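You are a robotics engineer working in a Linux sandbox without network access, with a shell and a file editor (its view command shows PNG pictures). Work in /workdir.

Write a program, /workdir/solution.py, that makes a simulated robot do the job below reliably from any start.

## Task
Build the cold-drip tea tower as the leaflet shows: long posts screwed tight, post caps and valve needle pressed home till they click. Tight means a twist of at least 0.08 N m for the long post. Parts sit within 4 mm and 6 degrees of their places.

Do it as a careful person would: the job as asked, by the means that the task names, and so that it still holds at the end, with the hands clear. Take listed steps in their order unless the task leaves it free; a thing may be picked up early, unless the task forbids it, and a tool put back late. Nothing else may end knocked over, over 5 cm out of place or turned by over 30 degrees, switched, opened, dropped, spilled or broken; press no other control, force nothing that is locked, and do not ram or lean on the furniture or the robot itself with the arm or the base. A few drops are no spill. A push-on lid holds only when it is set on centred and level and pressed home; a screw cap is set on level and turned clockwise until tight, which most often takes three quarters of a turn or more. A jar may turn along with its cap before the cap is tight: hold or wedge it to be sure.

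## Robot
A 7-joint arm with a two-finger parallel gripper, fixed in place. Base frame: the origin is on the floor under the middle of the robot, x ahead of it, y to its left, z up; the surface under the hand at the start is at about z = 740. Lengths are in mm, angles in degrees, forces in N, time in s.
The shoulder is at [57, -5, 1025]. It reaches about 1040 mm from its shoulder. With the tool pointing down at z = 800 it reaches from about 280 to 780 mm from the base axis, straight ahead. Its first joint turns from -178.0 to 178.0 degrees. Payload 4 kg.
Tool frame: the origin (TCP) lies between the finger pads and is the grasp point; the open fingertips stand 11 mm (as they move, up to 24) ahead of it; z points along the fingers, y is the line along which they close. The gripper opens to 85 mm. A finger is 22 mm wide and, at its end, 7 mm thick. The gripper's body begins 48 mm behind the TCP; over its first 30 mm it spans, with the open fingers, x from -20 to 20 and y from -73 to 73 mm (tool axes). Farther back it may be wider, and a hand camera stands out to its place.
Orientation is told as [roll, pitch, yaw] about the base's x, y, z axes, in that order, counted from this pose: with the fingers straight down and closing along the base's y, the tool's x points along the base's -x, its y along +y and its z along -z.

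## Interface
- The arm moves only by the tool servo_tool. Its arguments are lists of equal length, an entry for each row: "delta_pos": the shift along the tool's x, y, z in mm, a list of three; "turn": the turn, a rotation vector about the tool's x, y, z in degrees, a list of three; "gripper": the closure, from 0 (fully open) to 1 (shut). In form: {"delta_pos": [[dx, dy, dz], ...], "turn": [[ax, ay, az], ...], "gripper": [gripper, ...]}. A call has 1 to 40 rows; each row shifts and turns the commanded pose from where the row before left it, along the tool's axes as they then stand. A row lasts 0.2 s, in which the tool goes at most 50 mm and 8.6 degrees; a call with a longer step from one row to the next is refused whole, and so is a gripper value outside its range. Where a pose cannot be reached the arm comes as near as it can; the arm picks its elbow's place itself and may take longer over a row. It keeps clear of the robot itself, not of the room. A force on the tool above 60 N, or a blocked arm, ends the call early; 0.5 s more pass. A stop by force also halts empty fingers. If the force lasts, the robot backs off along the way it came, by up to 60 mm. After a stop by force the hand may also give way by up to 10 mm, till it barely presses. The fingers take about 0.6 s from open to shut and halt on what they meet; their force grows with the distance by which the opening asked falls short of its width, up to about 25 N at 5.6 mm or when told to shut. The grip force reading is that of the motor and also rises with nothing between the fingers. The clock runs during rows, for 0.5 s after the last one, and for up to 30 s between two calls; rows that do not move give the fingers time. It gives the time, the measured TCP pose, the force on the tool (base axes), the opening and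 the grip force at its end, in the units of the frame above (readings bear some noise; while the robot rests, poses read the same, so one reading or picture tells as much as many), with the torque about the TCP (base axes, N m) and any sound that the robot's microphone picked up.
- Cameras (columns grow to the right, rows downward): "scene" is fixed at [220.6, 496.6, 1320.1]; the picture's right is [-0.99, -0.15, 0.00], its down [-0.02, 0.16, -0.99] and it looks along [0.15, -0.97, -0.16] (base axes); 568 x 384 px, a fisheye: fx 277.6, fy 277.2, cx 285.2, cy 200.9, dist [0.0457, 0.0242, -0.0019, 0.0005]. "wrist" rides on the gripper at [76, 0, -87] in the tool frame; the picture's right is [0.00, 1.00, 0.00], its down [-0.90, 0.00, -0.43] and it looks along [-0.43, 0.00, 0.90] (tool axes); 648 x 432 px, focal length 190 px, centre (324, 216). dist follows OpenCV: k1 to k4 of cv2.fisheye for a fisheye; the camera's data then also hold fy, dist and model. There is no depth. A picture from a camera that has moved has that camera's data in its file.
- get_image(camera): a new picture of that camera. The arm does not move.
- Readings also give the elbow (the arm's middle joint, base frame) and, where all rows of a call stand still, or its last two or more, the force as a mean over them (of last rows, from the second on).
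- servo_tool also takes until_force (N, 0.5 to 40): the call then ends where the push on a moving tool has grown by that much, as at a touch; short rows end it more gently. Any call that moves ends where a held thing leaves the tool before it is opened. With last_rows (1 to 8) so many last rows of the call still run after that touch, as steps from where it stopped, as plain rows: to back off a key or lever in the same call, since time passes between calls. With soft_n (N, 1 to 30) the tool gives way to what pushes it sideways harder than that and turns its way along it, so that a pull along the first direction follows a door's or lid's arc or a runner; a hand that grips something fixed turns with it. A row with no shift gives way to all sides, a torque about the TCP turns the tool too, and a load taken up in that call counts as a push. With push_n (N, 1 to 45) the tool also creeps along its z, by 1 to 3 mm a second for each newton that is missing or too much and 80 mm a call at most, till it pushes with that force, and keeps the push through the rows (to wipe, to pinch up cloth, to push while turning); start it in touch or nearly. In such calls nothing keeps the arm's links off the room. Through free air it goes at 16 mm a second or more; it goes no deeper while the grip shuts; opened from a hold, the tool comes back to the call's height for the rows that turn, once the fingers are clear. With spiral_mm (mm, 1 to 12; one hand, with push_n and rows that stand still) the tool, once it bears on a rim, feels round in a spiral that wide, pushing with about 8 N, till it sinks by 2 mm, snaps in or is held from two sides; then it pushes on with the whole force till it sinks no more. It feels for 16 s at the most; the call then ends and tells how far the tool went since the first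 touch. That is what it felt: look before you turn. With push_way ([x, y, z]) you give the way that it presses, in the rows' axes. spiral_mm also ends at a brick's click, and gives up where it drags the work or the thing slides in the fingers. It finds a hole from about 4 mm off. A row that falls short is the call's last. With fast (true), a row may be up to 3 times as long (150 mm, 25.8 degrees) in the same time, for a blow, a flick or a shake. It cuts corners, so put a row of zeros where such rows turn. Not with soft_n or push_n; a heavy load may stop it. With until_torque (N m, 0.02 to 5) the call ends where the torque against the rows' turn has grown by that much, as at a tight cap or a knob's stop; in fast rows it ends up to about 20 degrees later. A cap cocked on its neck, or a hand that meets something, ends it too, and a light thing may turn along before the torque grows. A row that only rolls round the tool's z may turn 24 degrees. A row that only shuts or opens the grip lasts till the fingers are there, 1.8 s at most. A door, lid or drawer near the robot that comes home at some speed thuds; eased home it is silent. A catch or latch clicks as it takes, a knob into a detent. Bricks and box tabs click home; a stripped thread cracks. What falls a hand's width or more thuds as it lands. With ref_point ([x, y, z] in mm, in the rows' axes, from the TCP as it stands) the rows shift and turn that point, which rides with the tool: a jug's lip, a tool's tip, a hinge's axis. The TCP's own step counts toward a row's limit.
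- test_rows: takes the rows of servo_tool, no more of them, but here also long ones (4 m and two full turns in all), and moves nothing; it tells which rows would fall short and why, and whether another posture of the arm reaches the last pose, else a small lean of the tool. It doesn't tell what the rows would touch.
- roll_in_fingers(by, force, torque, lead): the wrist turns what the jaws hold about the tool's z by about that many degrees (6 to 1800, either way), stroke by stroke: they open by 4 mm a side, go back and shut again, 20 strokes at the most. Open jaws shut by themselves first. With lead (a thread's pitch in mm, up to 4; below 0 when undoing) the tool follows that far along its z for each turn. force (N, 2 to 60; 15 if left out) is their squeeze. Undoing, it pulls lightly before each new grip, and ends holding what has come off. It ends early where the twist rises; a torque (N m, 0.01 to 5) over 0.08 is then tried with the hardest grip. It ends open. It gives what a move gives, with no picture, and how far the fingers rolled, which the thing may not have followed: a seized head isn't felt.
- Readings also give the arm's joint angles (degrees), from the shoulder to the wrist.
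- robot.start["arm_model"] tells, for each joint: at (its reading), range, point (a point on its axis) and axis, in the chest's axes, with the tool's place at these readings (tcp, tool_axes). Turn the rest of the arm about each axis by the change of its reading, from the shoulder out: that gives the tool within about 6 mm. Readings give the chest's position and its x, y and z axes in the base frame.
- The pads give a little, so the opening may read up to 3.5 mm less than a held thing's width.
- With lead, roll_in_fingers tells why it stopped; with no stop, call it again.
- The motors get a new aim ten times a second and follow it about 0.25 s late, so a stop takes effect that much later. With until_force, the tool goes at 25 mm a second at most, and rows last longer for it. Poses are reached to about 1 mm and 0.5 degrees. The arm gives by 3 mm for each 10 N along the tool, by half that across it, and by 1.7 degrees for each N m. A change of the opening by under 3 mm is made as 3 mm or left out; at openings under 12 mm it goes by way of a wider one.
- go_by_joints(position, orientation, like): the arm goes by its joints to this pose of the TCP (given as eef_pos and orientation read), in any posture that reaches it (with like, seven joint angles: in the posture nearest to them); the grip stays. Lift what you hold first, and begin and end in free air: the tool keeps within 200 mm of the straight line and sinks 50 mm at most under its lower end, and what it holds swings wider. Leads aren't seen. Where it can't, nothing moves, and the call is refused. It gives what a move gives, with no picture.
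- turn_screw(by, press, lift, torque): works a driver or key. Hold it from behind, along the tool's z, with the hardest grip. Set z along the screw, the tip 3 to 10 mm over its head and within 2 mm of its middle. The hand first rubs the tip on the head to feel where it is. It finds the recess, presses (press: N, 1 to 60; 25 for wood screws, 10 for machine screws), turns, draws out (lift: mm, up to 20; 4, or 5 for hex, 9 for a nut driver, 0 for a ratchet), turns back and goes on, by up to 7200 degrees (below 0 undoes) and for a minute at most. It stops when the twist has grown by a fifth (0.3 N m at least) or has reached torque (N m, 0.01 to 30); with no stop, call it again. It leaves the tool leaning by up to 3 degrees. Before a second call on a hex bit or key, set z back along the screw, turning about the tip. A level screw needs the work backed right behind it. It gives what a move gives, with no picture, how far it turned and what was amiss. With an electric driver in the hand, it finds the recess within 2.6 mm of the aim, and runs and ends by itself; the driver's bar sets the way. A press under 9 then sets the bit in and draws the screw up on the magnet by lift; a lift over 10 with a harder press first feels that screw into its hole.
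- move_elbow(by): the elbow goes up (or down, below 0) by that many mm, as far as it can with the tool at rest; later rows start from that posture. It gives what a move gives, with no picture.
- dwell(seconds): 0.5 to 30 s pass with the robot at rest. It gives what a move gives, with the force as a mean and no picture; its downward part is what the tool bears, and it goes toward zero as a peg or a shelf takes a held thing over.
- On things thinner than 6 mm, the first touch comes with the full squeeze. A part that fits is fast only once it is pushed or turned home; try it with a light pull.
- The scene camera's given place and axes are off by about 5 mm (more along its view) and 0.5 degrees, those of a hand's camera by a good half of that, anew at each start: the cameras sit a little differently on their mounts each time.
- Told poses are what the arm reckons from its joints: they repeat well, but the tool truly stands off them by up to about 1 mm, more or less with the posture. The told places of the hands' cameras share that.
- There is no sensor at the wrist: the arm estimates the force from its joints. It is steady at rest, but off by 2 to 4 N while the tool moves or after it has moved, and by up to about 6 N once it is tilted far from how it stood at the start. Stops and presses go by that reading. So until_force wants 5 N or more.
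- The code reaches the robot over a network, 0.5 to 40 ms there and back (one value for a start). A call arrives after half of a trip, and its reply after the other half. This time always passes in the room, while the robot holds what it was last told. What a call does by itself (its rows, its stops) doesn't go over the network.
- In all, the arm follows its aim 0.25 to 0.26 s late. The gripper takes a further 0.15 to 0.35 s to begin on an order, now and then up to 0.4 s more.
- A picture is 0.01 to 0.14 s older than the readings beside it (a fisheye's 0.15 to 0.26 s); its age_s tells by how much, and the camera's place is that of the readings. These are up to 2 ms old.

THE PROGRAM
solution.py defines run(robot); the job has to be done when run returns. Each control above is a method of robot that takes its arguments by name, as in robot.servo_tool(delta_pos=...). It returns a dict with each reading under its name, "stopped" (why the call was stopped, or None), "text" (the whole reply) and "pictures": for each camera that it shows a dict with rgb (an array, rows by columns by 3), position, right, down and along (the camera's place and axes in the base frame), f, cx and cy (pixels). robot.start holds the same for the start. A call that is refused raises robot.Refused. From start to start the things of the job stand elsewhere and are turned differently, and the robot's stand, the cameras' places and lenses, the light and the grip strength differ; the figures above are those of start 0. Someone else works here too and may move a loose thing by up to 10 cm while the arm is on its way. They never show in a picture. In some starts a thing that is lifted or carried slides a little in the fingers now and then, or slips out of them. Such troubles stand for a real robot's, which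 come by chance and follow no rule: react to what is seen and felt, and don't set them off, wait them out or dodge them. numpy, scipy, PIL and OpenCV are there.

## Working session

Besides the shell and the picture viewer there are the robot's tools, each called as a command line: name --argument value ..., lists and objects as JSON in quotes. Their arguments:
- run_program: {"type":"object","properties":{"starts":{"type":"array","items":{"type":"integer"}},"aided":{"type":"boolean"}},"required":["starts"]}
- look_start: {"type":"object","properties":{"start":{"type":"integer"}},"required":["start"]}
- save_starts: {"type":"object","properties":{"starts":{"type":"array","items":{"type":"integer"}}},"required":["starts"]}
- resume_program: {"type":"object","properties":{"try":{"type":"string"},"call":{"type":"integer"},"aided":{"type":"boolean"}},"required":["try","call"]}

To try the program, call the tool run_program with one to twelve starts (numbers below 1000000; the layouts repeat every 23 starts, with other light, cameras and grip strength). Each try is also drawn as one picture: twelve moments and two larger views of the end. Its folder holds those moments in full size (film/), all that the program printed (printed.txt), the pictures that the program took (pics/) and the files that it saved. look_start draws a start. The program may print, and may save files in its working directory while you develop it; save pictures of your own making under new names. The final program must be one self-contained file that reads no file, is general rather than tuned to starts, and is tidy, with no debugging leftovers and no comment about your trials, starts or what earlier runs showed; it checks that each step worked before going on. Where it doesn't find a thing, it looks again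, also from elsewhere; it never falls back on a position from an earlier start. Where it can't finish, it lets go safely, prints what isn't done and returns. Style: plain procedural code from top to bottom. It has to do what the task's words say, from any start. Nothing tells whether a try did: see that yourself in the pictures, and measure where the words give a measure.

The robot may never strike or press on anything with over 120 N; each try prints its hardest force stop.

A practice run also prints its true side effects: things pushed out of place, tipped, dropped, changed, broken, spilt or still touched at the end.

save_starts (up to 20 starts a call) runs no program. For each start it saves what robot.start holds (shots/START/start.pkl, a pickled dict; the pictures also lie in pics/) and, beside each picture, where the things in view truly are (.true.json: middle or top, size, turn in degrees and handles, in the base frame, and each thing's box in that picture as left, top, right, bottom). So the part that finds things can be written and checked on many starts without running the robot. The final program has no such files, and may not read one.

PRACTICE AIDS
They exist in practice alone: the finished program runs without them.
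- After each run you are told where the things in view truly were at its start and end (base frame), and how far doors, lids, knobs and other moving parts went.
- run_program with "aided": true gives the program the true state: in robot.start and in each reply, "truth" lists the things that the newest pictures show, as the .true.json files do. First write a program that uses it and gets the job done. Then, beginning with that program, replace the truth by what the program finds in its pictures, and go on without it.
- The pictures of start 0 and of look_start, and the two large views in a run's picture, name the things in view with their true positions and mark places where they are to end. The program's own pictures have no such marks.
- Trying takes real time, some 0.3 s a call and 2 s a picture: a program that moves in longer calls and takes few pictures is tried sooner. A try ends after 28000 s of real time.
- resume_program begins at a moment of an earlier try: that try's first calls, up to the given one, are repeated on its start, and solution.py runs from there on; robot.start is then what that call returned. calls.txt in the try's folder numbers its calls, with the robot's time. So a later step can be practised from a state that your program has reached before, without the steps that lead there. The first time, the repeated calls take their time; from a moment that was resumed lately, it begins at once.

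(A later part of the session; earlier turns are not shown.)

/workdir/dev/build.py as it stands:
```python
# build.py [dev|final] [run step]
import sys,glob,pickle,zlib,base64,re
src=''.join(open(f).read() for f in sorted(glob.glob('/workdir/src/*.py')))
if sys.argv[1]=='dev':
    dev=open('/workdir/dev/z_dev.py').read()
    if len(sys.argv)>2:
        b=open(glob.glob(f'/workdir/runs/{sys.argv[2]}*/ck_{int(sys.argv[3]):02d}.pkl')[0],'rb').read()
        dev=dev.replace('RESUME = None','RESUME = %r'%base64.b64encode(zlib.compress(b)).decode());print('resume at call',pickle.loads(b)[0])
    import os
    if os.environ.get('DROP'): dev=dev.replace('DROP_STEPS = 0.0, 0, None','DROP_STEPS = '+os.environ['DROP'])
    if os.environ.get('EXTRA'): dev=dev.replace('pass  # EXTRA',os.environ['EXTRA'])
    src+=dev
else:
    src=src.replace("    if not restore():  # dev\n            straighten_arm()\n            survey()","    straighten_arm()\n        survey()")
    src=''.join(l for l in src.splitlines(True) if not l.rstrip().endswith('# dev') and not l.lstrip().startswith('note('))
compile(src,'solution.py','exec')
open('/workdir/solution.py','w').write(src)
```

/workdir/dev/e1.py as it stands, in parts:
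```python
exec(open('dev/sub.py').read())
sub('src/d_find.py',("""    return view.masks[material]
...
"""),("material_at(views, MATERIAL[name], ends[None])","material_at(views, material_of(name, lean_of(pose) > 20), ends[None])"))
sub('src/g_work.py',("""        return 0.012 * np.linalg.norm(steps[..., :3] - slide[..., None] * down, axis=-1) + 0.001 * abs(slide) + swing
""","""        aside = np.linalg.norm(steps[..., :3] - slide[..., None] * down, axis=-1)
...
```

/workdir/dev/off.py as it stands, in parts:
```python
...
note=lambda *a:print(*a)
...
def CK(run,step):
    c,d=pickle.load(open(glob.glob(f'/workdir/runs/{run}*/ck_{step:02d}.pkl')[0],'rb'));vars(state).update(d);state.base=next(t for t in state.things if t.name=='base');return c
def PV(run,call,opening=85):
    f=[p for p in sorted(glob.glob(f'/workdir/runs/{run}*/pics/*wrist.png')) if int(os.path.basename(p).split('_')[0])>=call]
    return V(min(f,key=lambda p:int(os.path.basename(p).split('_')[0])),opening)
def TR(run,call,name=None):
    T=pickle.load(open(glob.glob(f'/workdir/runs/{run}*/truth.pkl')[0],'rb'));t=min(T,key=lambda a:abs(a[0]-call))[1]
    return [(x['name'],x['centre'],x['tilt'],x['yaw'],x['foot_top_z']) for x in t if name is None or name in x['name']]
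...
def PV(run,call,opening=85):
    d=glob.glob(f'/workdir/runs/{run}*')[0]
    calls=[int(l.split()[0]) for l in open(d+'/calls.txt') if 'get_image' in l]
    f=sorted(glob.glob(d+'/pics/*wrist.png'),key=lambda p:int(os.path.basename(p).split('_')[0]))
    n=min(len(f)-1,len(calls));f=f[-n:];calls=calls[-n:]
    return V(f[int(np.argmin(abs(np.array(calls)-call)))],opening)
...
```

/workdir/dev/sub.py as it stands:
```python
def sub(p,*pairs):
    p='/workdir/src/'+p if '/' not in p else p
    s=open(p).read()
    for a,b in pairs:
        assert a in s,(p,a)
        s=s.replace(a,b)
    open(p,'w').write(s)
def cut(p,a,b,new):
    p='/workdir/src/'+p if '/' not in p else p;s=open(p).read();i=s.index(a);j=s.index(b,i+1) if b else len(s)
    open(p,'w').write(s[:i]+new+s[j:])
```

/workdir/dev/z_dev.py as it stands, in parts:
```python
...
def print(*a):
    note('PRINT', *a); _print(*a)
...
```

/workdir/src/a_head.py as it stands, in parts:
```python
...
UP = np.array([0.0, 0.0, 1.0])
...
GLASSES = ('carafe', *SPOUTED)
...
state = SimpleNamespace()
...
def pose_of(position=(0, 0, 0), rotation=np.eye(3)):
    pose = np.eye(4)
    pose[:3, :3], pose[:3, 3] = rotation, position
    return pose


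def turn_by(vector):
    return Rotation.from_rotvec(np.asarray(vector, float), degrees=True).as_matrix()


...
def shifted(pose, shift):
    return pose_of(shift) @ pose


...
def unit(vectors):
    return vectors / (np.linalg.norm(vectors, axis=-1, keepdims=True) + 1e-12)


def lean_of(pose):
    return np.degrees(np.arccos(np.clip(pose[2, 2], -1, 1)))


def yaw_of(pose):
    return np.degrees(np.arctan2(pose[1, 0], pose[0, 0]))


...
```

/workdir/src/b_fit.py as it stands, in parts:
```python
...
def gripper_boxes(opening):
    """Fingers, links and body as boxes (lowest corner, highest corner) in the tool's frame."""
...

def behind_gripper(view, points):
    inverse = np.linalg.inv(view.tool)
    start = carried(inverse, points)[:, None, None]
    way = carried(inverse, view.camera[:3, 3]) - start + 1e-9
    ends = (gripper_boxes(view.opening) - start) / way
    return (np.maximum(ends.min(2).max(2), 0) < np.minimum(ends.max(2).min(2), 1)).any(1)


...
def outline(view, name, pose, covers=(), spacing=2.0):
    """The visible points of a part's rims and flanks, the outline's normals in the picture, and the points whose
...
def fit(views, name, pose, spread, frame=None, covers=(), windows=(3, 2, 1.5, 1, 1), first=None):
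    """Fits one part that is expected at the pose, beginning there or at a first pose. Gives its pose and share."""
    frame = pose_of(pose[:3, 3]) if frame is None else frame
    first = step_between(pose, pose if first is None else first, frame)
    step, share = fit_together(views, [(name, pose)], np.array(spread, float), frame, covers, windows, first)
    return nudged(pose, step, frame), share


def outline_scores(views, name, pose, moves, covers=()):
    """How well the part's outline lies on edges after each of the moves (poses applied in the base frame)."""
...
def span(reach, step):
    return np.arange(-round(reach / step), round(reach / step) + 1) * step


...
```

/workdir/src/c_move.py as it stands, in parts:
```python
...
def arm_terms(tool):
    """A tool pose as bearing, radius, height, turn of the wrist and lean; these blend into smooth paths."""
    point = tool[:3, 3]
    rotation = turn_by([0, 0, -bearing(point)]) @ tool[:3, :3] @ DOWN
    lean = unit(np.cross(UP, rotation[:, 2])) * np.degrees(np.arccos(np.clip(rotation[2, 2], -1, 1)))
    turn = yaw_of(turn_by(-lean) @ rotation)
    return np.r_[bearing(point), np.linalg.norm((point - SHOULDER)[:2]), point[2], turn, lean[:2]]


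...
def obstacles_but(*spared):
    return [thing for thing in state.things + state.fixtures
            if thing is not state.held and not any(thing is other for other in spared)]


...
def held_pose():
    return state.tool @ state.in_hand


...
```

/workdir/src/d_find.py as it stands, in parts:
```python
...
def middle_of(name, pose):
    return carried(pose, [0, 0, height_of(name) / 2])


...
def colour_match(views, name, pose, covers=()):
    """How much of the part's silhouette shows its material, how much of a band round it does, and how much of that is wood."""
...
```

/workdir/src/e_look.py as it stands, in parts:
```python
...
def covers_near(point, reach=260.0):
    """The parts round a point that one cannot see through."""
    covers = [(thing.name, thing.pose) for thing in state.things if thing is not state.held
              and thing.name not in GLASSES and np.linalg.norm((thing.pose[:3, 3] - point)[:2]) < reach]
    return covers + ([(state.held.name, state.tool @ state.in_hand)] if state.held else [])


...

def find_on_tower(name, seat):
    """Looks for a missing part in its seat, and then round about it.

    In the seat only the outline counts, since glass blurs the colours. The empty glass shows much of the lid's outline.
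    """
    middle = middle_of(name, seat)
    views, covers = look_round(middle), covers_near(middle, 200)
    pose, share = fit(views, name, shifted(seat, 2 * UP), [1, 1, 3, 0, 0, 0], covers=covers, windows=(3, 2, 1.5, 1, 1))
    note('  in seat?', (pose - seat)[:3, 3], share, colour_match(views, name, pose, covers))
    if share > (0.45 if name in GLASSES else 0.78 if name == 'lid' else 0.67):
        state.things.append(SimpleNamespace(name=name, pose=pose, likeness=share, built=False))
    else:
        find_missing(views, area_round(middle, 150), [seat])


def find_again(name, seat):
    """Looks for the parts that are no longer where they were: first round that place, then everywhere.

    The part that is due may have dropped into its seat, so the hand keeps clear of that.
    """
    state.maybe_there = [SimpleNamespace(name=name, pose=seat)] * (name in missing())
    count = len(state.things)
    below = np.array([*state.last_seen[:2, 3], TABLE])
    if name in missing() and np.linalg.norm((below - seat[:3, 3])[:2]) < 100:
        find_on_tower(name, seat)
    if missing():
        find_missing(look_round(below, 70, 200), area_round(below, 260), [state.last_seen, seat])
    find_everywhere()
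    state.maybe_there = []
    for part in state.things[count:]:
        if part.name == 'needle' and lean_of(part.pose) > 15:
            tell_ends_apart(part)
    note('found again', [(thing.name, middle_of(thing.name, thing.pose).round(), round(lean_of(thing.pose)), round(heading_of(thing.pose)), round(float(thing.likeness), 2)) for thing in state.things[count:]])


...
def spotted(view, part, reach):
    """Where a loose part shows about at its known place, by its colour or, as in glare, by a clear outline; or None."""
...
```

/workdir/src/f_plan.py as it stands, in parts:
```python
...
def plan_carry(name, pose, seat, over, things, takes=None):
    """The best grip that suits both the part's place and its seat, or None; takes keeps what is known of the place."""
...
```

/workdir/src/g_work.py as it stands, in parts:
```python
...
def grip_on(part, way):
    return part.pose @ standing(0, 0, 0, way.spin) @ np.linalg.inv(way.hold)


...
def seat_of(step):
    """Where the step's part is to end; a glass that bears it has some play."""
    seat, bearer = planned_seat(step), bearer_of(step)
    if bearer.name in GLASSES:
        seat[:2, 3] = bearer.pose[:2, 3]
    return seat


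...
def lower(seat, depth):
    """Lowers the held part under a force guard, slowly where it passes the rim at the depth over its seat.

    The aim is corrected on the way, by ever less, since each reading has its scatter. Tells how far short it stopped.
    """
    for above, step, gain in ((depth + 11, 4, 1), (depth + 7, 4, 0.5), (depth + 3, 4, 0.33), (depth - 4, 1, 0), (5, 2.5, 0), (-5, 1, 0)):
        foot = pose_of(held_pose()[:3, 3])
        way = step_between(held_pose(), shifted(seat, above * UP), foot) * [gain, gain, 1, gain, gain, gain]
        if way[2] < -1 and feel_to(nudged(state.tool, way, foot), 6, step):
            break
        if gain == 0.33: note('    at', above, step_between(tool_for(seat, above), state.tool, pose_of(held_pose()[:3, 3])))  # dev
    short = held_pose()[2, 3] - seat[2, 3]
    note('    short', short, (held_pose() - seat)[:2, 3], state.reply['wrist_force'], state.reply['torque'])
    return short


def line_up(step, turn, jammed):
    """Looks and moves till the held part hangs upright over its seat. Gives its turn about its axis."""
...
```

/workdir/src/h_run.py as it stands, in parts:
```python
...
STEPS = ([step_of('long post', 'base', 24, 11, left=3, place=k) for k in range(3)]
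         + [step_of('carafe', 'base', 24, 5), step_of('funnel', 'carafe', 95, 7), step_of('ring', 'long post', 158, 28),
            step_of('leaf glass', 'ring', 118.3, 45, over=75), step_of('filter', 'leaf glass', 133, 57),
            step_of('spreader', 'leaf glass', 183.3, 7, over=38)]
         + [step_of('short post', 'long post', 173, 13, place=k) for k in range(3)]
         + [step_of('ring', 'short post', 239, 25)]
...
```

View /workdir/v/n1.png

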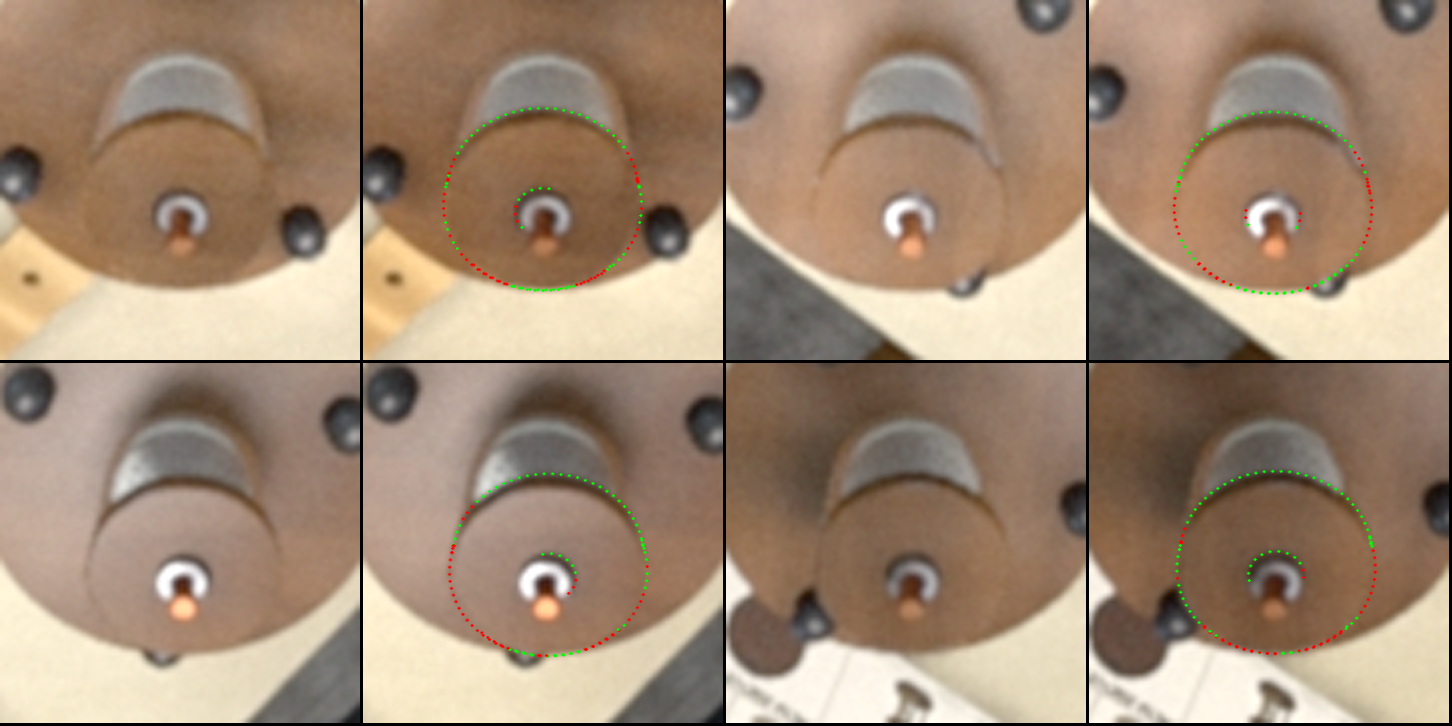

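```bash
cd /workdir && cat > dev/e.py <<'EOF'
exec(open('dev/sub.py').read())
sub('src/b_fit.py',
('''def behind_gripper(view, points):
''','''def behind_gripper(view, points):
    """Which points the gripper hides; those that touch the pads count as hidden, since they lie in deep shade."""
'''),
('gripper_boxes(view.opening) - start','gripper_boxes(view.opening - 2) - start'))
sub('src/g_work.py',
('(5, 2.5, 0), (-5, 1, 0)):','(5, 2.5, 0), (-32, 1, 0)):'),
('''state.reply['wrist_force'], state.reply['torque'])
    return short
''','''state.reply['wrist_force'], state.reply['torque'])
    if short < -4:  # the part sits higher in the fingers than it seemed
        state.in_hand = np.linalg.inv(state.tool) @ shifted(held_pose(), -short * UP)
    return short
'''))
sub('src/e_look.py',
('''def find_on_tower(name, seat):
    """Looks for a missing part in its seat, and then round about it.

    In the seat only the outline counts, since glass blurs the colours. The empty glass shows much of the lid's outline.
    """
''','''def leaning_needle(views, seat, covers):
    """Fits a needle that stands loose on the floor of the water glass and leans on its rim. Gives its pose and share."""
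    feet = [np.array([x, y, 8]) for x in span(16, 4) for y in span(16, 4) if np.hypot(x, y) < 19]
    rims = turn_by(np.outer(np.arange(0, 360, 5), UP)) @ [22, 0, 91]
    poses = np.array([pose_of(seat[:3, 3] + foot, turn_by(lean_to(unit(rim - foot)))) for foot in feet for rim in rims])
    pose = poses[outline_scores(views, 'needle', seat, poses @ np.linalg.inv(seat), covers).argmax()]
    return fit(views, 'needle', pose, [2, 2, 1.5, 2, 2, 0], pose_of(middle_of('needle', pose)), covers, (2, 1.5, 1, 1))


def find_on_tower(name, seat):
    """Looks for a missing part in its seat, and then round about it.

    In the seat only the outline counts, since glass blurs the colours; but the lid, wood before wood, shows by its colour.
    """
'''),
('''    note('  in seat?',''','''    if name == 'needle':
        pose, share = max((pose, share), leaning_needle(views, seat, covers), key=lambda pair: pair[1])
    if name == 'lid':
        share += colour_match(views, name, pose, covers)[0] - 0.75
    note('  in seat?','''),
("(0.45 if name in GLASSES else 0.78 if name == 'lid' else 0.67)","(0.45 if name in GLASSES else 0.67)"),
("if part.name == 'needle' and lean_of(part.pose) > 15:","if part.name == 'needle' and lean_of(part.pose) > 35:"))
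sub('src/a_head.py',
('''def yaw_of(pose):''','''def lean_to(direction):
    """The shortest turn, as a rotation vector, that takes the upright to a direction."""
    return unit(np.cross(UP, direction)) * np.degrees(np.arccos(np.clip(direction[2], -1, 1)))


def yaw_of(pose):'''))
sub('src/c_move.py',
("    lean = unit(np.cross(UP, rotation[:, 2])) * np.degrees(np.arccos(np.clip(rotation[2, 2], -1, 1)))\n","    lean = lean_to(rotation[:, 2])\n"))
EOF
python dev/e.py; cat > dev/q.py <<'EOF'
exec(open('/workdir/dev/off.py').read())
import time
ims=[]
for s,c in ((162,640),(163,633),(164,561),(165,545),(166,727)):
    run='063_start%d'%s;CK(run,17);seat=seat_of(STEPS[17]);state.things=[t for t in state.things if t.name!='needle']
    vs=[PV(run,c-k,85) for k in (6,4,2,0)];covers=covers_near(middle_of('needle',seat),200)
    t=time.time();pose,share=leaning_needle(vs,seat,covers);print(s,(pose-seat)[:3,3],lean_of(pose),share,middle_of('needle',pose),TR(run,c,'needle'),time.time()-t)
    part=SimpleNamespace(name='needle',pose=pose,built=False);state.things.append(part)
    way=plan_carry('needle',pose,seat,103,obstacles_but(part));print(way and (way.merit,way.opening,lean_of(way.hold),arm_terms(grip_on(part,way))))
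    print([spotted(v,part,4) is not None for v in vs])
# empty glass
for s in (145,146,147,148):
    run='061_start%d'%s;c=CK(run,17);seat=seat_of(STEPS[17]);covers=covers_near(middle_of('needle',seat),200)
    print('empty',leaning_needle([PV(run,c,67)],seat,covers)[1])
EOF
python dev/q.py
```

```text
162 [-0.17 -0.05  8.03] 15.362730758275848 0.6959459459459459 [ 577.84   33.84 1023.92] [] 0.3526644706726074
(np.float64(9.57854232444597), 26, np.float64(165.00000000000003), array([   3.8 ,  519.58, 1081.19,   11.2 ,   -0.44,    0.28]))
[True, True, True, True]
163 [2.74 9.64 9.19] 16.739527470503337 0.4424373021940098 [ 416.31  -93.04 1024.69] [] 0.35347962379455566
(np.float64(7.895385073259934), 26, np.float64(165.00000000000003), array([ -14.74,  370.31, 1081.93,  -30.19,    0.47,    1.73]))
  faint needle 0.3083353868294534 0.39526995087741834
  faint needle 0.4473684210526316 0.4473684210526316
[True, True, True, True]
164 [0.4  0.2  8.77] 15.504617347995648 0.6938775510204082 [ 564.41  -85.47 1024.62] [] 0.3438594341278076
(np.float64(7.465732100600729), 26, np.float64(165.00000000000003), array([  -9.95,  482.99, 1074.16,    4.8 ,    3.11,  -30.34]))
[True, True, True, True]
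165 [-0.24  0.07  8.5 ] 15.550486078859624 0.7215550148113378 [ 504.55   14.   1024.34] [] 0.39695096015930176
(np.float64(9.601125482995876), 26, np.float64(165.00000000000003), array([   1.77,  445.73, 1081.6 ,    8.23,    0.28,    0.59]))
[True, True, True, True]
166 [ 0.81 -0.08  7.62] 15.445182314735288 0.695963569328983 [ 587.36  -17.43 1023.49] [] 0.3839759826660156
(np.float64(8.894405630814639), 26, np.float64(165.00000000000003), array([  -0.61,  501.35, 1073.05,  -24.61,  -12.51,  -27.76]))
[True, True, True, True]
empty 0.7331106982985107
empty 0.4965454084556841
empty 0.4375
empty 0.3996426518252759
```

```bash
cd /workdir && cat > dev/e.py <<'EOF'
exec(open('dev/sub.py').read())
sub('src/e_look.py',
('''    pose = poses[outline_scores(views, 'needle', seat, poses @ np.linalg.inv(seat), covers).argmax()]
    return fit(views, 'needle', pose, [2, 2, 1.5, 2, 2, 0], pose_of(middle_of('needle', pose)), covers, (2, 1.5, 1, 1))
''','''    best = poses[np.argsort(-outline_scores(views, 'needle', seat, poses @ np.linalg.inv(seat), covers))[:25]]
    fits = [fit(views, 'needle', pose, [2, 2, 1.5, 2, 2, 0], pose_of(middle_of('needle', pose)), covers) for pose in best]
    return max(fits, key=lambda pair: pair[1])
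'''),
("(0.45 if name in GLASSES else 0.67)","(0.45 if name in GLASSES else 0.6 if name == 'needle' else 0.67)"))
EOF
python dev/e.py; python dev/q.py | grep -v "faint\|True\|float64"
```

```text
162 [-0.21 -0.04  7.68] 15.303070900453147 0.7012422103431482 [ 577.76   33.75 1023.58] [] 1.5191519260406494
163 [-0.81  0.73  8.87] 15.700467856174747 0.7322168169824668 [ 414.47  -97.86 1024.67] [] 1.4839003086090088
164 [0.4  0.2  8.79] 15.513112690566086 0.7006802721088435 [ 564.41  -85.47 1024.64] [] 1.4799489974975586
165 [-0.19  0.39  8.66] 15.487712216485608 0.7365169648762864 [ 504.59   13.86 1024.52] [] 1.5808110237121582
166 [0.91 0.01 7.41] 15.46518540198848 0.7129077090613085 [ 587.39  -17.47 1023.27] [] 1.5105881690979004
empty 0.5798738181819911
empty 0.5058823529411764
empty 0.775
empty 0.44339208589038775
```

```bash
cd /workdir && DROP="-0.95,3,(14,17,19)" python dev/build.py dev; python -m py_compile solution.py && echo ok
```

```text
ok
```

run_program --starts '[167,168,169,170,171,172]' --aided true

```text
start 167: the program ran to its end; ended at 1200 s after 583 calls; force stops 0; side effects: none; picture: runs/064_start167/film.png
truly, at the start (base frame, mm): tower base middle [464.0, -70.0, 757.0], turned -90.0 degrees; short post middle [505.0, 315.0, 791.0], turned 94.0 degrees; short post middle [555.0, 319.0, 791.0], turned 94.0 degrees; short post middle [605.0, 322.0, 791.0], turned 94.0 degrees; shelf ring middle [350.0, 147.0, 747.0], turned 106.0 degrees; shelf ring middle [526.0, 189.0, 747.0], turned 177.0 degrees; glass carafe middle [612.0, -251.0, 779.0], turned 0.0 degrees; carafe funnel middle [303.0, -108.0, 748.0], turned -12.0 degrees; short leaf glass middle [736.0, -321.0, 776.0], turned 70.0 degrees; tall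 water glass middle [409.0, -590.0, 787.0], turned -141.0 degrees; stemmed leaf filter middle [331.0, -198.0, 777.0], turned -5.0 degrees; drip spreader middle [532.0, -570.0, 748.0], turned 46.0 degrees; ice grid middle [295.0, -327.0, 773.0], turned 141.0 degrees; wooden lid middle [322.0, -428.0, 748.0], turned -112.0 degrees; long post middle [502.0, 363.0, 827.0], turned 94.0 degrees; post cap middle [592.0, -141.0, 750.0], turned -4.0 degrees
truly, at the end (base frame, mm): tower base middle [464.0, -70.0, 757.0], turned -90.0 degrees; short post middle [431.0, -13.0, 959.0], turned 70.0 degrees; shelf ring middle [464.0, -71.0, 906.0], turned -90.0 degrees; shelf ring middle [465.0, -70.0, 987.0], turned 150.0 degrees; glass carafe middle [464.0, -70.0, 803.0], turned -35.0 degrees; tall water glass middle [464.0, -70.0, 1003.0], turned 175.0 degrees; ice grid middle [464.0, -71.0, 1031.0], turned -174.0 degrees; wooden lid middle [464.0, -70.0, 1052.0], turned -59.0 degrees; long post middle [431.0, -127.0, 845.0], turned 34.0 degrees; post cap middle [431.0, -127.0, 1005.0], turned 0.0 degrees; long post middle [431.0, -13.0, 845.0], turned 72.0 degrees; post cap middle [431.0, -13.0, 1005.0], turned 59.0 degrees; long post middle [530.0, -70.0, 845.0], turned 50.0 degrees; post cap middle [531.0, -70.0, 1005.0], turned 58.0 degrees; copper valve needle middle [464.0, -70.0, 1019.0], turned 59.0 degrees
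Trouble: the cap is not where it was
Trouble: the needle slipped out of the fingers
Trouble: the lid slipped out of the fingers
END done 20 cpu 73 time 1199.6 MB 359

start 168: the program ran to its end; ended at 1419 s after 710 calls; force stops 0; side effects: none; picture: runs/064_start168/film.png
truly, at the start (base frame, mm): tower base middle [451.0, -78.0, 757.0], turned -91.0 degrees; short post middle [525.0, 294.0, 791.0], turned 97.0 degrees; short post middle [574.0, 300.0, 791.0], turned 97.0 degrees; short post middle [624.0, 305.0, 791.0], turned 97.0 degrees; shelf ring middle [349.0, 142.0, 747.0], turned 110.0 degrees; shelf ring middle [541.0, 142.0, 747.0], turned 160.0 degrees; glass carafe middle [659.0, -156.0, 779.0], turned 95.0 degrees; carafe funnel middle [441.0, -521.0, 748.0], turned 5.0 degrees; short leaf glass middle [676.0, -270.0, 776.0], turned -131.0 degrees; tall water glass middle [287.0, -198.0, 787.0], turned 67.0 degrees; stemmed leaf filter middle [385.0, -226.0, 777.0], turned -125.0 degrees; drip spreader middle [511.0, -248.0, 748.0], turned -57.0 degrees; ice grid middle [452.0, -438.0, 773.0], turned 167.0 degrees; wooden lid middle [303.0, -441.0, 748.0], turned 4.0 degrees; long post middle [519.0, 342.0, 827.0], turned 97.0 degrees; post cap middle [383.0, -297.0, 750.0], turned -41.0 degrees
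truly, at the end (base frame, mm): tower base middle [450.0, -78.0, 757.0], turned -91.0 degrees; short post middle [417.0, -134.0, 959.0], turned 46.0 degrees; shelf ring middle [450.0, -77.0, 987.0], turned 29.0 degrees; shelf ring middle [451.0, -78.0, 906.0], turned 149.0 degrees; glass carafe middle [451.0, -78.0, 803.0], turned 49.0 degrees; tall water glass middle [451.0, -78.0, 1003.0], turned 96.0 degrees; ice grid middle [452.0, -438.0, 773.0], turned 167.0 degrees; wooden lid middle [303.0, -441.0, 748.0], turned 4.0 degrees; long post middle [417.0, -134.0, 845.0], turned 60.0 degrees; post cap middle [517.0, -79.0, 1005.0], turned -6.0 degrees; long post middle [517.0, -79.0, 845.0], turned 45.0 degrees; post cap middle [419.0, -20.0, 1005.0], turned -29.0 degrees; long post middle [418.0, -20.0, 845.0], turned 81.0 degrees; post cap middle [417.0, -134.0, 1005.0], turned -140.0 degrees; copper valve needle middle [442.0, -81.0, 1024.0], turned 82.0 degrees; red tape gun middle [432.0, 547.0, 769.0], turned 5.0 degrees
Trouble: the spreader is not where it was
Trouble: the cap slipped out of the fingers
Trouble: the needle slipped out of the fingers
Trouble: not found: needle
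Stopped: not found: needle
Not done: needle, ice grid, lid
END done 17 cpu 118 time 1418.5 MB 440

start 169: the program ran to its end; ended at 1249 s after 622 calls; force stops 0; side effects: none; picture: runs/064_start169/film.png
truly, at the start (base frame, mm): tower base middle [464.0, 80.0, 757.0], turned -90.0 degrees; short post middle [451.0, 440.0, 791.0], turned 99.0 degrees; short post middle [501.0, 448.0, 791.0], turned 99.0 degrees; short post middle [550.0, 456.0, 791.0], turned 99.0 degrees; shelf ring middle [349.0, 292.0, 747.0], turned 110.0 degrees; shelf ring middle [541.0, 292.0, 747.0], turned 160.0 degrees; glass carafe middle [619.0, 81.0, 779.0], turned -94.0 degrees; carafe funnel middle [496.0, -61.0, 748.0], turned 163.0 degrees; short leaf glass middle [437.0, -238.0, 767.0], turned -53.0 degrees; tall water glass middle [706.0, -165.0, 787.0], turned 154.0 degrees; stemmed leaf filter middle [341.0, -232.0, 777.0], turned 72.0 degrees; drip spreader middle [287.0, -145.0, 748.0], turned -129.0 degrees; ice grid middle [456.0, -396.0, 773.0], turned -63.0 degrees; wooden lid middle [645.0, -64.0, 748.0], turned 58.0 degrees; long post middle [444.0, 487.0, 827.0], turned 99.0 degrees; post cap middle [305.0, 136.0, 750.0], turned 31.0 degrees
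truly, at the end (base frame, mm): tower base middle [464.0, 80.0, 757.0], turned -90.0 degrees; short post middle [530.0, 80.0, 959.0], turned 74.0 degrees; short post middle [431.0, 138.0, 959.0], turned 84.0 degrees; shelf ring middle [464.0, 80.0, 987.0], turned 150.0 degrees; shelf ring middle [465.0, 80.0, 906.0], turned 150.0 degrees; glass carafe middle [464.0, 81.0, 803.0], turned -45.0 degrees; carafe funnel middle [464.0, 80.0, 843.0], turned 164.0 degrees; short leaf glass middle [465.0, 80.0, 894.0], turned -146.0 degrees; tall water glass middle [465.0, 80.0, 1003.0], turned 179.0 degrees; drip spreader middle [466.0, 80.0, 932.0], turned -90.0 degrees; ice grid middle [465.0, 80.0, 1031.0], turned -8.0 degrees; wooden lid middle [465.0, 80.0, 1052.0], turned 73.0 degrees; long post middle [530.0, 80.0, 845.0], turned 59.0 degrees; post cap middle [431.0, 23.0, 1005.0], turned 87.0 degrees; long post middle [431.0, 23.0, 845.0], turned 75.0 degrees; post cap middle [530.0, 80.0, 1005.0], turned -63.0 degrees
Trouble: the filter is not where it was
Trouble: the needle slipped out of the fingers
Trouble: the lid slipped out of the fingers
END done 20 cpu 80 time 1249.3 MB 397

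start 170: the program ran to its end; ended at 1927 s after 1004 calls; force stops 0; side effects: none; picture: runs/064_start170/film.png
truly, at the start (base frame, mm): tower base middle [464.0, 80.0, 757.0], turned -90.0 degrees; short post middle [487.0, 459.0, 791.0], turned 108.0 degrees; short post middle [535.0, 474.0, 791.0], turned 108.0 degrees; short post middle [583.0, 490.0, 791.0], turned 108.0 degrees; shelf ring middle [349.0, 292.0, 747.0], turned 110.0 degrees; shelf ring middle [577.0, 308.0, 747.0], turned 168.0 degrees; glass carafe middle [647.0, 7.0, 779.0], turned 173.0 degrees; carafe funnel middle [628.0, 120.0, 748.0], turned -133.0 degrees; short leaf glass middle [524.0, -352.0, 766.0], turned -178.0 degrees; tall water glass middle [748.0, -151.0, 787.0], turned 62.0 degrees; stemmed leaf filter middle [319.0, 80.0, 777.0], turned -161.0 degrees; drip spreader middle [433.0, -82.0, 748.0], turned 142.0 degrees; ice grid middle [654.0, -84.0, 773.0], turned -65.0 degrees; wooden lid middle [448.0, -453.0, 748.0], turned -145.0 degrees; long post middle [473.0, 505.0, 827.0], turned 108.0 degrees; post cap middle [262.0, -130.0, 750.0], turned -26.0 degrees
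truly, at the end (base frame, mm): tower base middle [464.0, 80.0, 757.0], turned -90.0 degrees; short post middle [431.0, 137.0, 959.0], turned 87.0 degrees; shelf ring middle [464.0, 79.0, 987.0], turned 150.0 degrees; shelf ring middle [464.0, 80.0, 906.0], turned 150.0 degrees; glass carafe middle [463.0, 80.0, 803.0], turned -127.0 degrees; tall water glass middle [465.0, 79.0, 1003.0], turned 78.0 degrees; drip spreader middle [464.0, 79.0, 932.0], turned -157.0 degrees; ice grid middle [654.0, -84.0, 773.0], turned -65.0 degrees; wooden lid middle [448.0, -453.0, 748.0], turned -145.0 degrees; post cap middle [431.0, 23.0, 1005.0], turned 18.0 degrees; long post middle [431.0, 137.0, 845.0], turned 81.0 degrees; post cap middle [530.0, 80.0, 1005.0], turned 8.0 degrees; long post middle [530.0, 80.0, 845.0], turned 73.0 degrees; post cap middle [431.0, 137.0, 1005.0], turned 76.0 degrees; copper valve needle middle [464.0, 80.0, 1019.0], turned 105.0 degrees
Trouble: the ring slipped out of the fingers
Trouble: the ring is not where it was
Trouble: the needle slipped out of the fingers
Trouble: the needle slipped out of the fingers
Trouble: the needle did not click
Trouble: the needle did not click
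Trouble: the needle did not click
Trouble: the needle did not click
Trouble: the needle did not click
Trouble: the needle did not click
Stopped: the needle did not click
Not done: needle, ice grid, lid
END done 17 cpu 128 time 1927.3 MB 423

start 171: the program ran to its end; ended at 1019 s after 470 calls; force stops 7, the hardest at 90 N; side effects: none; picture: runs/064_start171/film.png
truly, at the start (base frame, mm): tower base middle [614.0, 30.0, 757.0], turned -90.0 degrees; short post middle [537.0, 400.0, 791.0], turned 98.0 degrees; short post middle [586.0, 408.0, 791.0], turned 98.0 degrees; short post middle [636.0, 415.0, 791.0], turned 98.0 degrees; shelf ring middle [512.0, 245.0, 747.0], turned 114.0 degrees; shelf ring middle [726.0, 235.0, 747.0], turned 175.0 degrees; glass carafe middle [863.0, -92.0, 779.0], turned 36.0 degrees; carafe funnel middle [578.0, -461.0, 748.0], turned -51.0 degrees; short leaf glass middle [466.0, -312.0, 776.0], turned -179.0 degrees; stemmed leaf filter middle [621.0, -134.0, 777.0], turned 1.0 degrees; drip spreader middle [559.0, -275.0, 748.0], turned 95.0 degrees; ice grid middle [492.0, -442.0, 773.0], turned 75.0 degrees; wooden lid middle [458.0, -160.0, 748.0], turned 146.0 degrees; long post middle [530.0, 448.0, 827.0], turned 98.0 degrees; long post middle [579.0, 455.0, 827.0], turned 98.0 degrees; post cap middle [566.0, -182.0, 750.0], turned -143.0 degrees
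truly, at the end (base frame, mm): tower base middle [614.0, 30.0, 757.0], turned -90.0 degrees; short post middle [671.0, 348.0, 782.0], turned 3.0 degrees; short post middle [557.0, 326.0, 781.0], turned -10.0 degrees; shelf ring middle [626.0, 294.0, 788.0], turned 69.0 degrees; shelf ring middle [614.0, 30.0, 906.0], turned -90.0 degrees; glass carafe middle [615.0, 29.0, 803.0], turned 42.0 degrees; tall water glass middle [835.0, -258.0, 787.0], turned 2.0 degrees; drip spreader middle [615.0, 30.0, 932.0], turned 130.0 degrees; ice grid middle [492.0, -442.0, 773.0], turned 75.0 degrees; wooden lid middle [458.0, -160.0, 748.0], turned 146.0 degrees; long post middle [581.0, -27.0, 845.0], turned 48.0 degrees; long post middle [582.0, 87.0, 845.0], turned 99.0 degrees; post cap middle [677.0, 323.0, 821.0], turned 174.0 degrees; long post middle [680.0, 30.0, 845.0], turned 62.0 degrees; post cap middle [512.0, 197.0, 750.0], turned 93.0 degrees; copper valve needle middle [487.0, 393.0, 805.0], turned 98.0 degrees
Trouble: the cap slipped out of the fingers
Trouble: the arm was stopped: stopped in row 21: the force on the tool passed its limit at 80 N (the readings are from after the stop); the commanded pose is now the measured one
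Trouble: the arm was stopped: stopped in row 19: the force on the tool passed its limit at 69 N (the readings are from after the stop); the commanded pose is now the measured one
Trouble: the arm was stopped: stopped in row 32: the force on the tool passed its limit at 70 N (the readings are from after the stop); the commanded pose is now the measured one
Trouble: the arm was stopped: stopped in row 26: the force on the tool passed its limit at 86 N (the readings are from after the stop); the commanded pose is now the measured one
Trouble: the arm was stopped: stopped in row 5: the force on the tool passed its limit at 60 N (the readings are from after the stop); the commanded pose is now the measured one
Trouble: the arm was stopped: stopped in row 33: the force on the tool passed its limit at 69 N (the readings are from after the stop); the commanded pose is now the measured one
Trouble: the arm was stopped: stopped in row 6: the force on the tool passed its limit at 90 N (the readings are from after the stop); the commanded pose is now the measured one
Stopped: the arm was stopped: stopped in row 6: the force on the tool passed its limit at 90 N (the readings are from after the stop); the commanded pose is now the measured one
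Not done: cap, cap, water glass, needle, ice grid, lid
Trouble: there is no place to put the cap down
END done 14 cpu 61 time 1019.2 MB 354

start 172: the program ran to its end; ended at 1454 s after 743 calls; force stops 0; side effects: none; picture: runs/064_start172/film.png
truly, at the start (base frame, mm): tower base middle [433.0, 70.0, 757.0], turned -84.0 degrees; short post middle [456.0, 471.0, 791.0], turned 77.0 degrees; short post middle [505.0, 460.0, 791.0], turned 77.0 degrees; short post middle [553.0, 448.0, 791.0], turned 77.0 degrees; shelf ring middle [349.0, 292.0, 747.0], turned 110.0 degrees; shelf ring middle [572.0, 292.0, 747.0], turned -165.0 degrees; glass carafe middle [508.0, -99.0, 779.0], turned -102.0 degrees; carafe funnel middle [407.0, -165.0, 748.0], turned -39.0 degrees; short leaf glass middle [663.0, 49.0, 776.0], turned -9.0 degrees; tall water glass middle [311.0, -167.0, 787.0], turned 94.0 degrees; stemmed leaf filter middle [687.0, -200.0, 777.0], turned -6.0 degrees; drip spreader middle [545.0, -434.0, 748.0], turned -146.0 degrees; ice grid middle [353.0, -373.0, 773.0], turned -44.0 degrees; wooden lid middle [272.0, -28.0, 748.0], turned -131.0 degrees; long post middle [467.0, 518.0, 827.0], turned 77.0 degrees; post cap middle [730.0, -12.0, 750.0], turned -14.0 degrees
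truly, at the end (base frame, mm): tower base middle [433.0, 70.0, 757.0], turned -84.0 degrees; short post middle [395.0, 124.0, 959.0], turned 87.0 degrees; short post middle [499.0, 77.0, 959.0], turned 56.0 degrees; shelf ring middle [434.0, 71.0, 987.0], turned 156.0 degrees; shelf ring middle [434.0, 70.0, 906.0], turned 156.0 degrees; glass carafe middle [433.0, 70.0, 803.0], turned -26.0 degrees; short leaf glass middle [434.0, 70.0, 894.0], turned -4.0 degrees; tall water glass middle [429.0, 63.0, 1020.0], turned 145.0 degrees; drip spreader middle [434.0, 71.0, 932.0], turned -111.0 degrees; ice grid middle [353.0, -373.0, 773.0], turned -44.0 degrees; wooden lid middle [272.0, -28.0, 748.0], turned -131.0 degrees; long post middle [395.0, 123.0, 845.0], turned 99.0 degrees; post cap middle [395.0, 124.0, 1005.0], turned 7.0 degrees; post cap middle [406.0, 10.0, 1005.0], turned 104.0 degrees; long post middle [499.0, 77.0, 845.0], turned 44.0 degrees; post cap middle [499.0, 77.0, 1005.0], turned -153.0 degrees
Trouble: the cap slipped out of the fingers
Trouble: the needle slipped out of the fingers
Trouble: the needle slipped out of the fingers
Trouble: the needle did not click
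Trouble: the needle did not click
Trouble: the needle does not go into its seat
Trouble: there is no place to put the needle down
Trouble: there is no place to put the needle down
Trouble: there is no place to put the needle down
Stopped: there is no place to put the needle down
Not done: needle, ice grid, lid
Trouble: there is no place to put the needle down
END done 17 cpu 75 time 1454.4 MB 367
```

```bash
cd /workdir && awk '/STEP 14/{f=1} f' runs/064_start171/log.txt | cut -c1-200 | grep -v "bearer\|  at " | head -40; c=$(grep "STEP 14" runs/064_start171/log.txt | tr -d '[]' | cut -d' ' -f1); awk -v c=$c '$1>=c+10 && $1<=c+42' runs/064_start171/moves.txt | cut -c1-230
```

```text
[406] STEP 14 cap
[406]   way [419.83  56.79 740.     0.    -0.  ] merit 19.42 open 37 tilt 0.0 terms [  8.97 364.28 767.5   16.03   0.     0.  ]
[409]   hover [-0.47  0.26 -0.  ]
[416]   close [-0.18 -0.38 -0.  ] 0.84 off [ 0.6  -0.39 -0.33  0.23  0.13 -0.01]
[417]   width 18.5
[417]   in hand [ 0.11  0.   -0.3   0.    0.1  -0.  ]
[421]   held [-0.1  -0.12 -0.12  0.    0.07 -0.  ] 0.86 free [ 0.08 -0.19 -0.36 -0.    1.   -0.  ] 0.86
[421]   tower [-0.32  0.17  0.2  -0.01 -0.2  -0.4 ] 0.88
[427]     SOUND heard: snap
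[427]     STOP FORCED: the held thing left the tool
[428] PRINT Trouble: the cap slipped out of the fingers
[437]   in seat? [-0.12 -0.58  2.02] 0.9 [0.57 0.   0.89]
[437] found again [('cap', array([ 581.,  -28., 1006.]), 0, -152, 0.9)]
[437] ASIDE cap [580.75 -27.98 996.02  -0.    -0.  ] [496. 204. 740.   0.   0.] 0.0 room 5.69
[437]   way [580.75 -27.98 996.02  -0.    -0.  ] merit 5.69 open 37 tilt 0.0 terms [  -3.08  521.51 1023.52   -2.12    0.     -0.  ]
[440]   hover [ 0.25 -0.21 -0.  ]
[443]   close [-0.54  0.32  0.  ] 0.46 off [-0.32 -0.4  -0.7  -0.12 -0.13 -0.08]
[445]   width 18.5
[445]   in hand [ 0.05  0.    0.27 -0.   -0.2  -0.  ]
[448]     STOP stopped in row 21: the force on the tool passed its limit at 80 N (the readings are from after the stop); the commanded pose is now the measured one
[448] PRINT Trouble: the arm was stopped: stopped in row 21: the force on the tool passed its limit at 80 N (the readings are from after the stop); the commanded pose is now the measured one
[449]   held [-0.9   0.11 -0.61  0.    0.01 -0.  ] 0.39 free [-0.28 -0.16 -2.66 -0.01 -2.61 -0.  ] 0.7
[449]     SLID
[450]     STOP stopped in row 19: the force on the tool passed its limit at 69 N (the readings are from after the stop); the commanded pose is now the measured one
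[450] PRINT Trouble: the arm was stopped: stopped in row 19: the force on the tool passed its limit at 69 N (the readings are from after the stop); the commanded pose is now the measured one
[451]   held [ 0.13  0.05  0.11  0.   -0.03  0.  ] 0.35 free [-0.   -0.37 -0.31 -0.02  0.31  0.  ] 0.61
[451]     SLID
[452]     STOP stopped in row 32: the force on the tool passed its limit at 70 N (the readings are from after the stop); the commanded pose is now the measured one
[452] PRINT Trouble: the arm was stopped: stopped in row 32: the force on the tool passed its limit at 70 N (the readings are from after the stop); the commanded pose is now the measured one
[453]   held [ 0.11  0.13  0.07  0.01 -0.01  0.  ] 0.48 free [ 0.01  0.19  0.27  0.01 -0.1  -0.  ] 0.51
[454]     STOP stopped in row 26: the force on the tool passed its limit at 86 N (the readings are from after the stop); the commanded pose is now the measured one
[454] PRINT Trouble: the arm was stopped: stopped in row 26: the force on the tool passed its limit at 86 N (the readings are from after the stop); the commanded pose is now the measured one
[455]   held [ 0.55  0.06  0.33 -0.    0.01  0.  ] 0.45 free [-0.13  0.02  3.37 -0.01 -2.06 -0.  ] 0.66
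[455]     SLID
[459]     SOUND heard: pop
[459]     STOP stopped in row 5: the force on the tool passed its limit at 60 N (the readings are from after the stop); the commanded pose is now the measured one
[459] PRINT Trouble: the arm was stopped: stopped in row 5: the force on the tool passed its limit at 60 N (the readings are from after the stop); the commanded pose is now the measured one
[460]   held [-0.21  0.17 -0.11 -0.01 -0.02 -0.  ] 0.46 free [-0.24  0.21  0.85 -0.01 -3.55 -0.  ] 0.81
[460]     SLID
[461]     STOP stopped in row 33: the force on the tool passed its limit at 69 N (the readings are from after the stop); the commanded pose is now the measured one
417 servo_tool 1 910.4 [419.0, 56.9, 767.2] [0.3, -0.1, -155.1] J [6.3, 35.7, -3.8, 122.0, 6.5, 22.5, 9.5] E [303.9, 21.0, 1367.2] F [0.7, -0.4, 0.1] 18.5 None []
418 servo_tool 4 911.7 [419.9, 57.1, 779.7] [0.3, -0.1, -155.1] J [5.9, 33.9, -4.2, 121.5, 6.3, 24.8, 9.8] E [292.7, 19.1, 1373.9] F [0.8, -0.1, 0.0] 18.5 None []
419 servo_tool 6 913.4 [419.7, 56.9, 878.0] [0.2, -0.1, -155.1] J [3.8, 21.2, -6.7, 115.9, 3.9, 43.1, 12.0] E [212.0, 4.9, 1417.0] F [0.7, 0.4, 1.6] 18.5 None []
420 servo_tool 16 917.3 [581.8, -28.1, 1046.5] [-0.1, -0.1, 175.6] J [-2.5, 30.0, 1.5, 66.1, -0.8, 84.1, -0.6] E [270.0, -14.1, 1389.1] F [0.6, -1.1, 0.1] 18.5 None []
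422 servo_tool 2 918.5 [581.1, -27.0, 1047.2] [-0.1, -0.1, 174.6] J [-2.2, 29.9, 1.7, 66.1, -0.9, 84.1, -1.6] E [269.1, -12.9, 1390.0] F [-0.4, -0.8, -0.5] 18.5 None []
423 servo_tool 2 919.4 [581.0, -27.5, 1041.6] [-0.1, -0.1, 174.6] J [-2.3, 30.0, 1.7, 66.9, -0.9, 83.2, -1.5] E [270.0, -13.9, 1389.1] F [0.2, -0.5, 1.5] 18.5 None []
424 servo_tool 1 920.2 [581.2, -28.1, 1038.1] [-0.1, -0.2, 174.6] J [-2.4, 30.1, 1.7, 67.5, -0.9, 82.6, -1.5] E [270.9, -13.9, 1389.0] F [0.0, 0.7, 0.2] 18.5 None []
425 servo_tool 2 921.1 [580.2, -28.1, 1034.3] [-0.1, -0.1, 174.6] J [-2.4, 30.0, 1.6, 68.3, -0.9, 81.9, -1.5] E [270.2, -13.9, 1388.9] F [0.0, -0.1, 0.6] 18.5 None []
426 servo_tool 8 923.3 [580.8, -27.7, 1027.0] [-0.1, -0.2, 174.6] J [-2.3, 30.2, 1.6, 69.2, -0.9, 80.7, -1.5] E [272.1, -14.1, 1388.2] F [0.5, -0.6, 0.4] 18.5 None []
427 servo_tool 11 926.2 [580.6, -27.7, 1020.4] [0.0, -0.5, 174.6] J [-2.3, 30.7, 1.6, 69.7, -0.9, 80.2, -1.6] E [274.0, -14.1, 1387.1] F [0.3, -0.7, 0.1] 23.8 FORCED: the held thing left the tool []
428 servo_tool 1 927.3 [580.6, -27.7, 1020.4] [0.0, -0.5, 174.6] J [-2.3, 30.7, 1.6, 69.7, -0.8, 80.2, -1.6] E [274.0, -14.1, 1387.1] F [0.4, -0.6, 0.0] 29.7 None []
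429 servo_tool 21 932.1 [546.7, -57.1, 1123.8] [-0.5, -0.2, 38.6] J [10.4, 25.5, 30.9, 61.8, -12.7, 95.3, -124.7] E [243.0, 27.0, 1403.0] F [2.9, 0.3, -1.0] 29.7 None []
430 servo_tool 1 933.9 [547.2, -57.1, 1123.6] [-0.4, -0.1, 38.6] J [10.3, 25.8, 30.8, 61.4, -12.8, 95.6, -124.7] E [243.8, 27.1, 1401.9] F [1.9, 0.9, -0.9] 85.1 None []
432 servo_tool 13 937.1 [611.1, -61.2, 1123.3] [0.2, 0.0, 128.5] J [-1.9, 36.1, 11.9, 41.5, -7.0, 103.0, -41.5] E [308.8, -14.0, 1364.0] F [0.4, -0.5, 0.4] 85.1 None []
434 servo_tool 14 940.5 [613.9, 3.4, 1125.0] [-0.1, 0.1, -134.8] J [-2.4, 36.3, -6.8, 41.1, 4.0, 102.8, 42.9] E [307.9, -16.0, 1364.0] F [1.8, -1.2, -0.3] 85.1 None []
436 servo_tool 13 943.8 [550.7, 6.5, 1123.8] [0.1, -0.3, -44.2] J [-13.5, 27.0, -26.5, 59.7, 11.9, 95.4, 126.6] E [242.0, -50.2, 1401.1] F [3.2, 1.1, -0.1] 85.1 None []
438 servo_tool 20 950.0 [580.4, -27.7, 1057.1] [-0.2, -0.3, 174.4] J [-1.2, 29.8, 3.9, 64.4, -2.1, 86.2, -0.8] E [268.9, -10.1, 1390.0] F [1.1, -1.7, -0.2] 85.1 None []
439 servo_tool 1 951.4 [580.4, -27.7, 1057.1] [-0.2, -0.3, 174.5] J [-1.2, 29.8, 3.9, 64.4, -2.1, 86.2, -0.8] E [268.9, -10.1, 1390.0] F [1.1, -1.7, -0.1] 37.6 None []
441 servo_tool 2 952.5 [580.5, -27.7, 1049.7] [0.3, 0.2, 175.0] J [-0.9, 29.4, 3.9, 66.4, -1.6, 84.0, -0.6] E [267.0, -9.0, 1391.1] F [0.5, -1.9, 0.5] 37.6 None []
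442 servo_tool 7 954.4 [581.5, -28.5, 1022.5] [-0.1, 0.1, 174.7] J [-1.2, 30.2, 3.8, 70.1, -2.0, 79.6, -0.6] E [272.1, -10.1, 1388.1] F [-0.3, 0.4, 0.8] 37.6 None []
444 servo_tool 2 955.5 [580.4, -27.2, 1023.9] [-0.1, 0.2, 174.7] J [-1.0, 30.0, 3.7, 70.2, -2.0, 79.7, -0.7] E [270.9, -9.0, 1389.0] F [-0.3, -0.2, -1.8] 37.6 None []
445 servo_tool 1 956.6 [580.4, -27.2, 1023.8] [-0.1, 0.2, 174.7] J [-1.1, 30.0, 3.7, 70.2, -2.0, 79.7, -0.7] E [270.9, -9.0, 1389.0] F [-0.2, -0.2, -1.8] 18.5 None []
446 servo_tool 4 957.9 [580.1, -25.8, 1034.5] [-0.1, 0.1, 174.7] J [-1.0, 29.8, 3.7, 68.6, -2.0, 81.6, -0.8] E [269.1, -9.2, 1389.9] F [2.8, 3.2, -4.9] 18.5 None []
447 servo_tool 3 959.1 [580.1, -27.7, 1057.5] [0.1, 0.1, 174.6] J [-1.0, 29.4, 3.9, 65.0, -1.8, 85.6, -0.8] E [267.1, -9.0, 1391.0] F [1.7, -0.4, -3.0] 18.5 None []
448 servo_tool 21 963.8 [508.2, 210.8, 846.3] [-1.7, 1.9, -154.8] J [19.4, 36.7, -7.0, 94.9, 3.3, 46.7, -1.9] E [299.0, 78.1, 1362.1] F [0.1, -0.1, 0.6] 18.5 stopped in row 21: the force on the tool passed its limit at 80 N (the r
```

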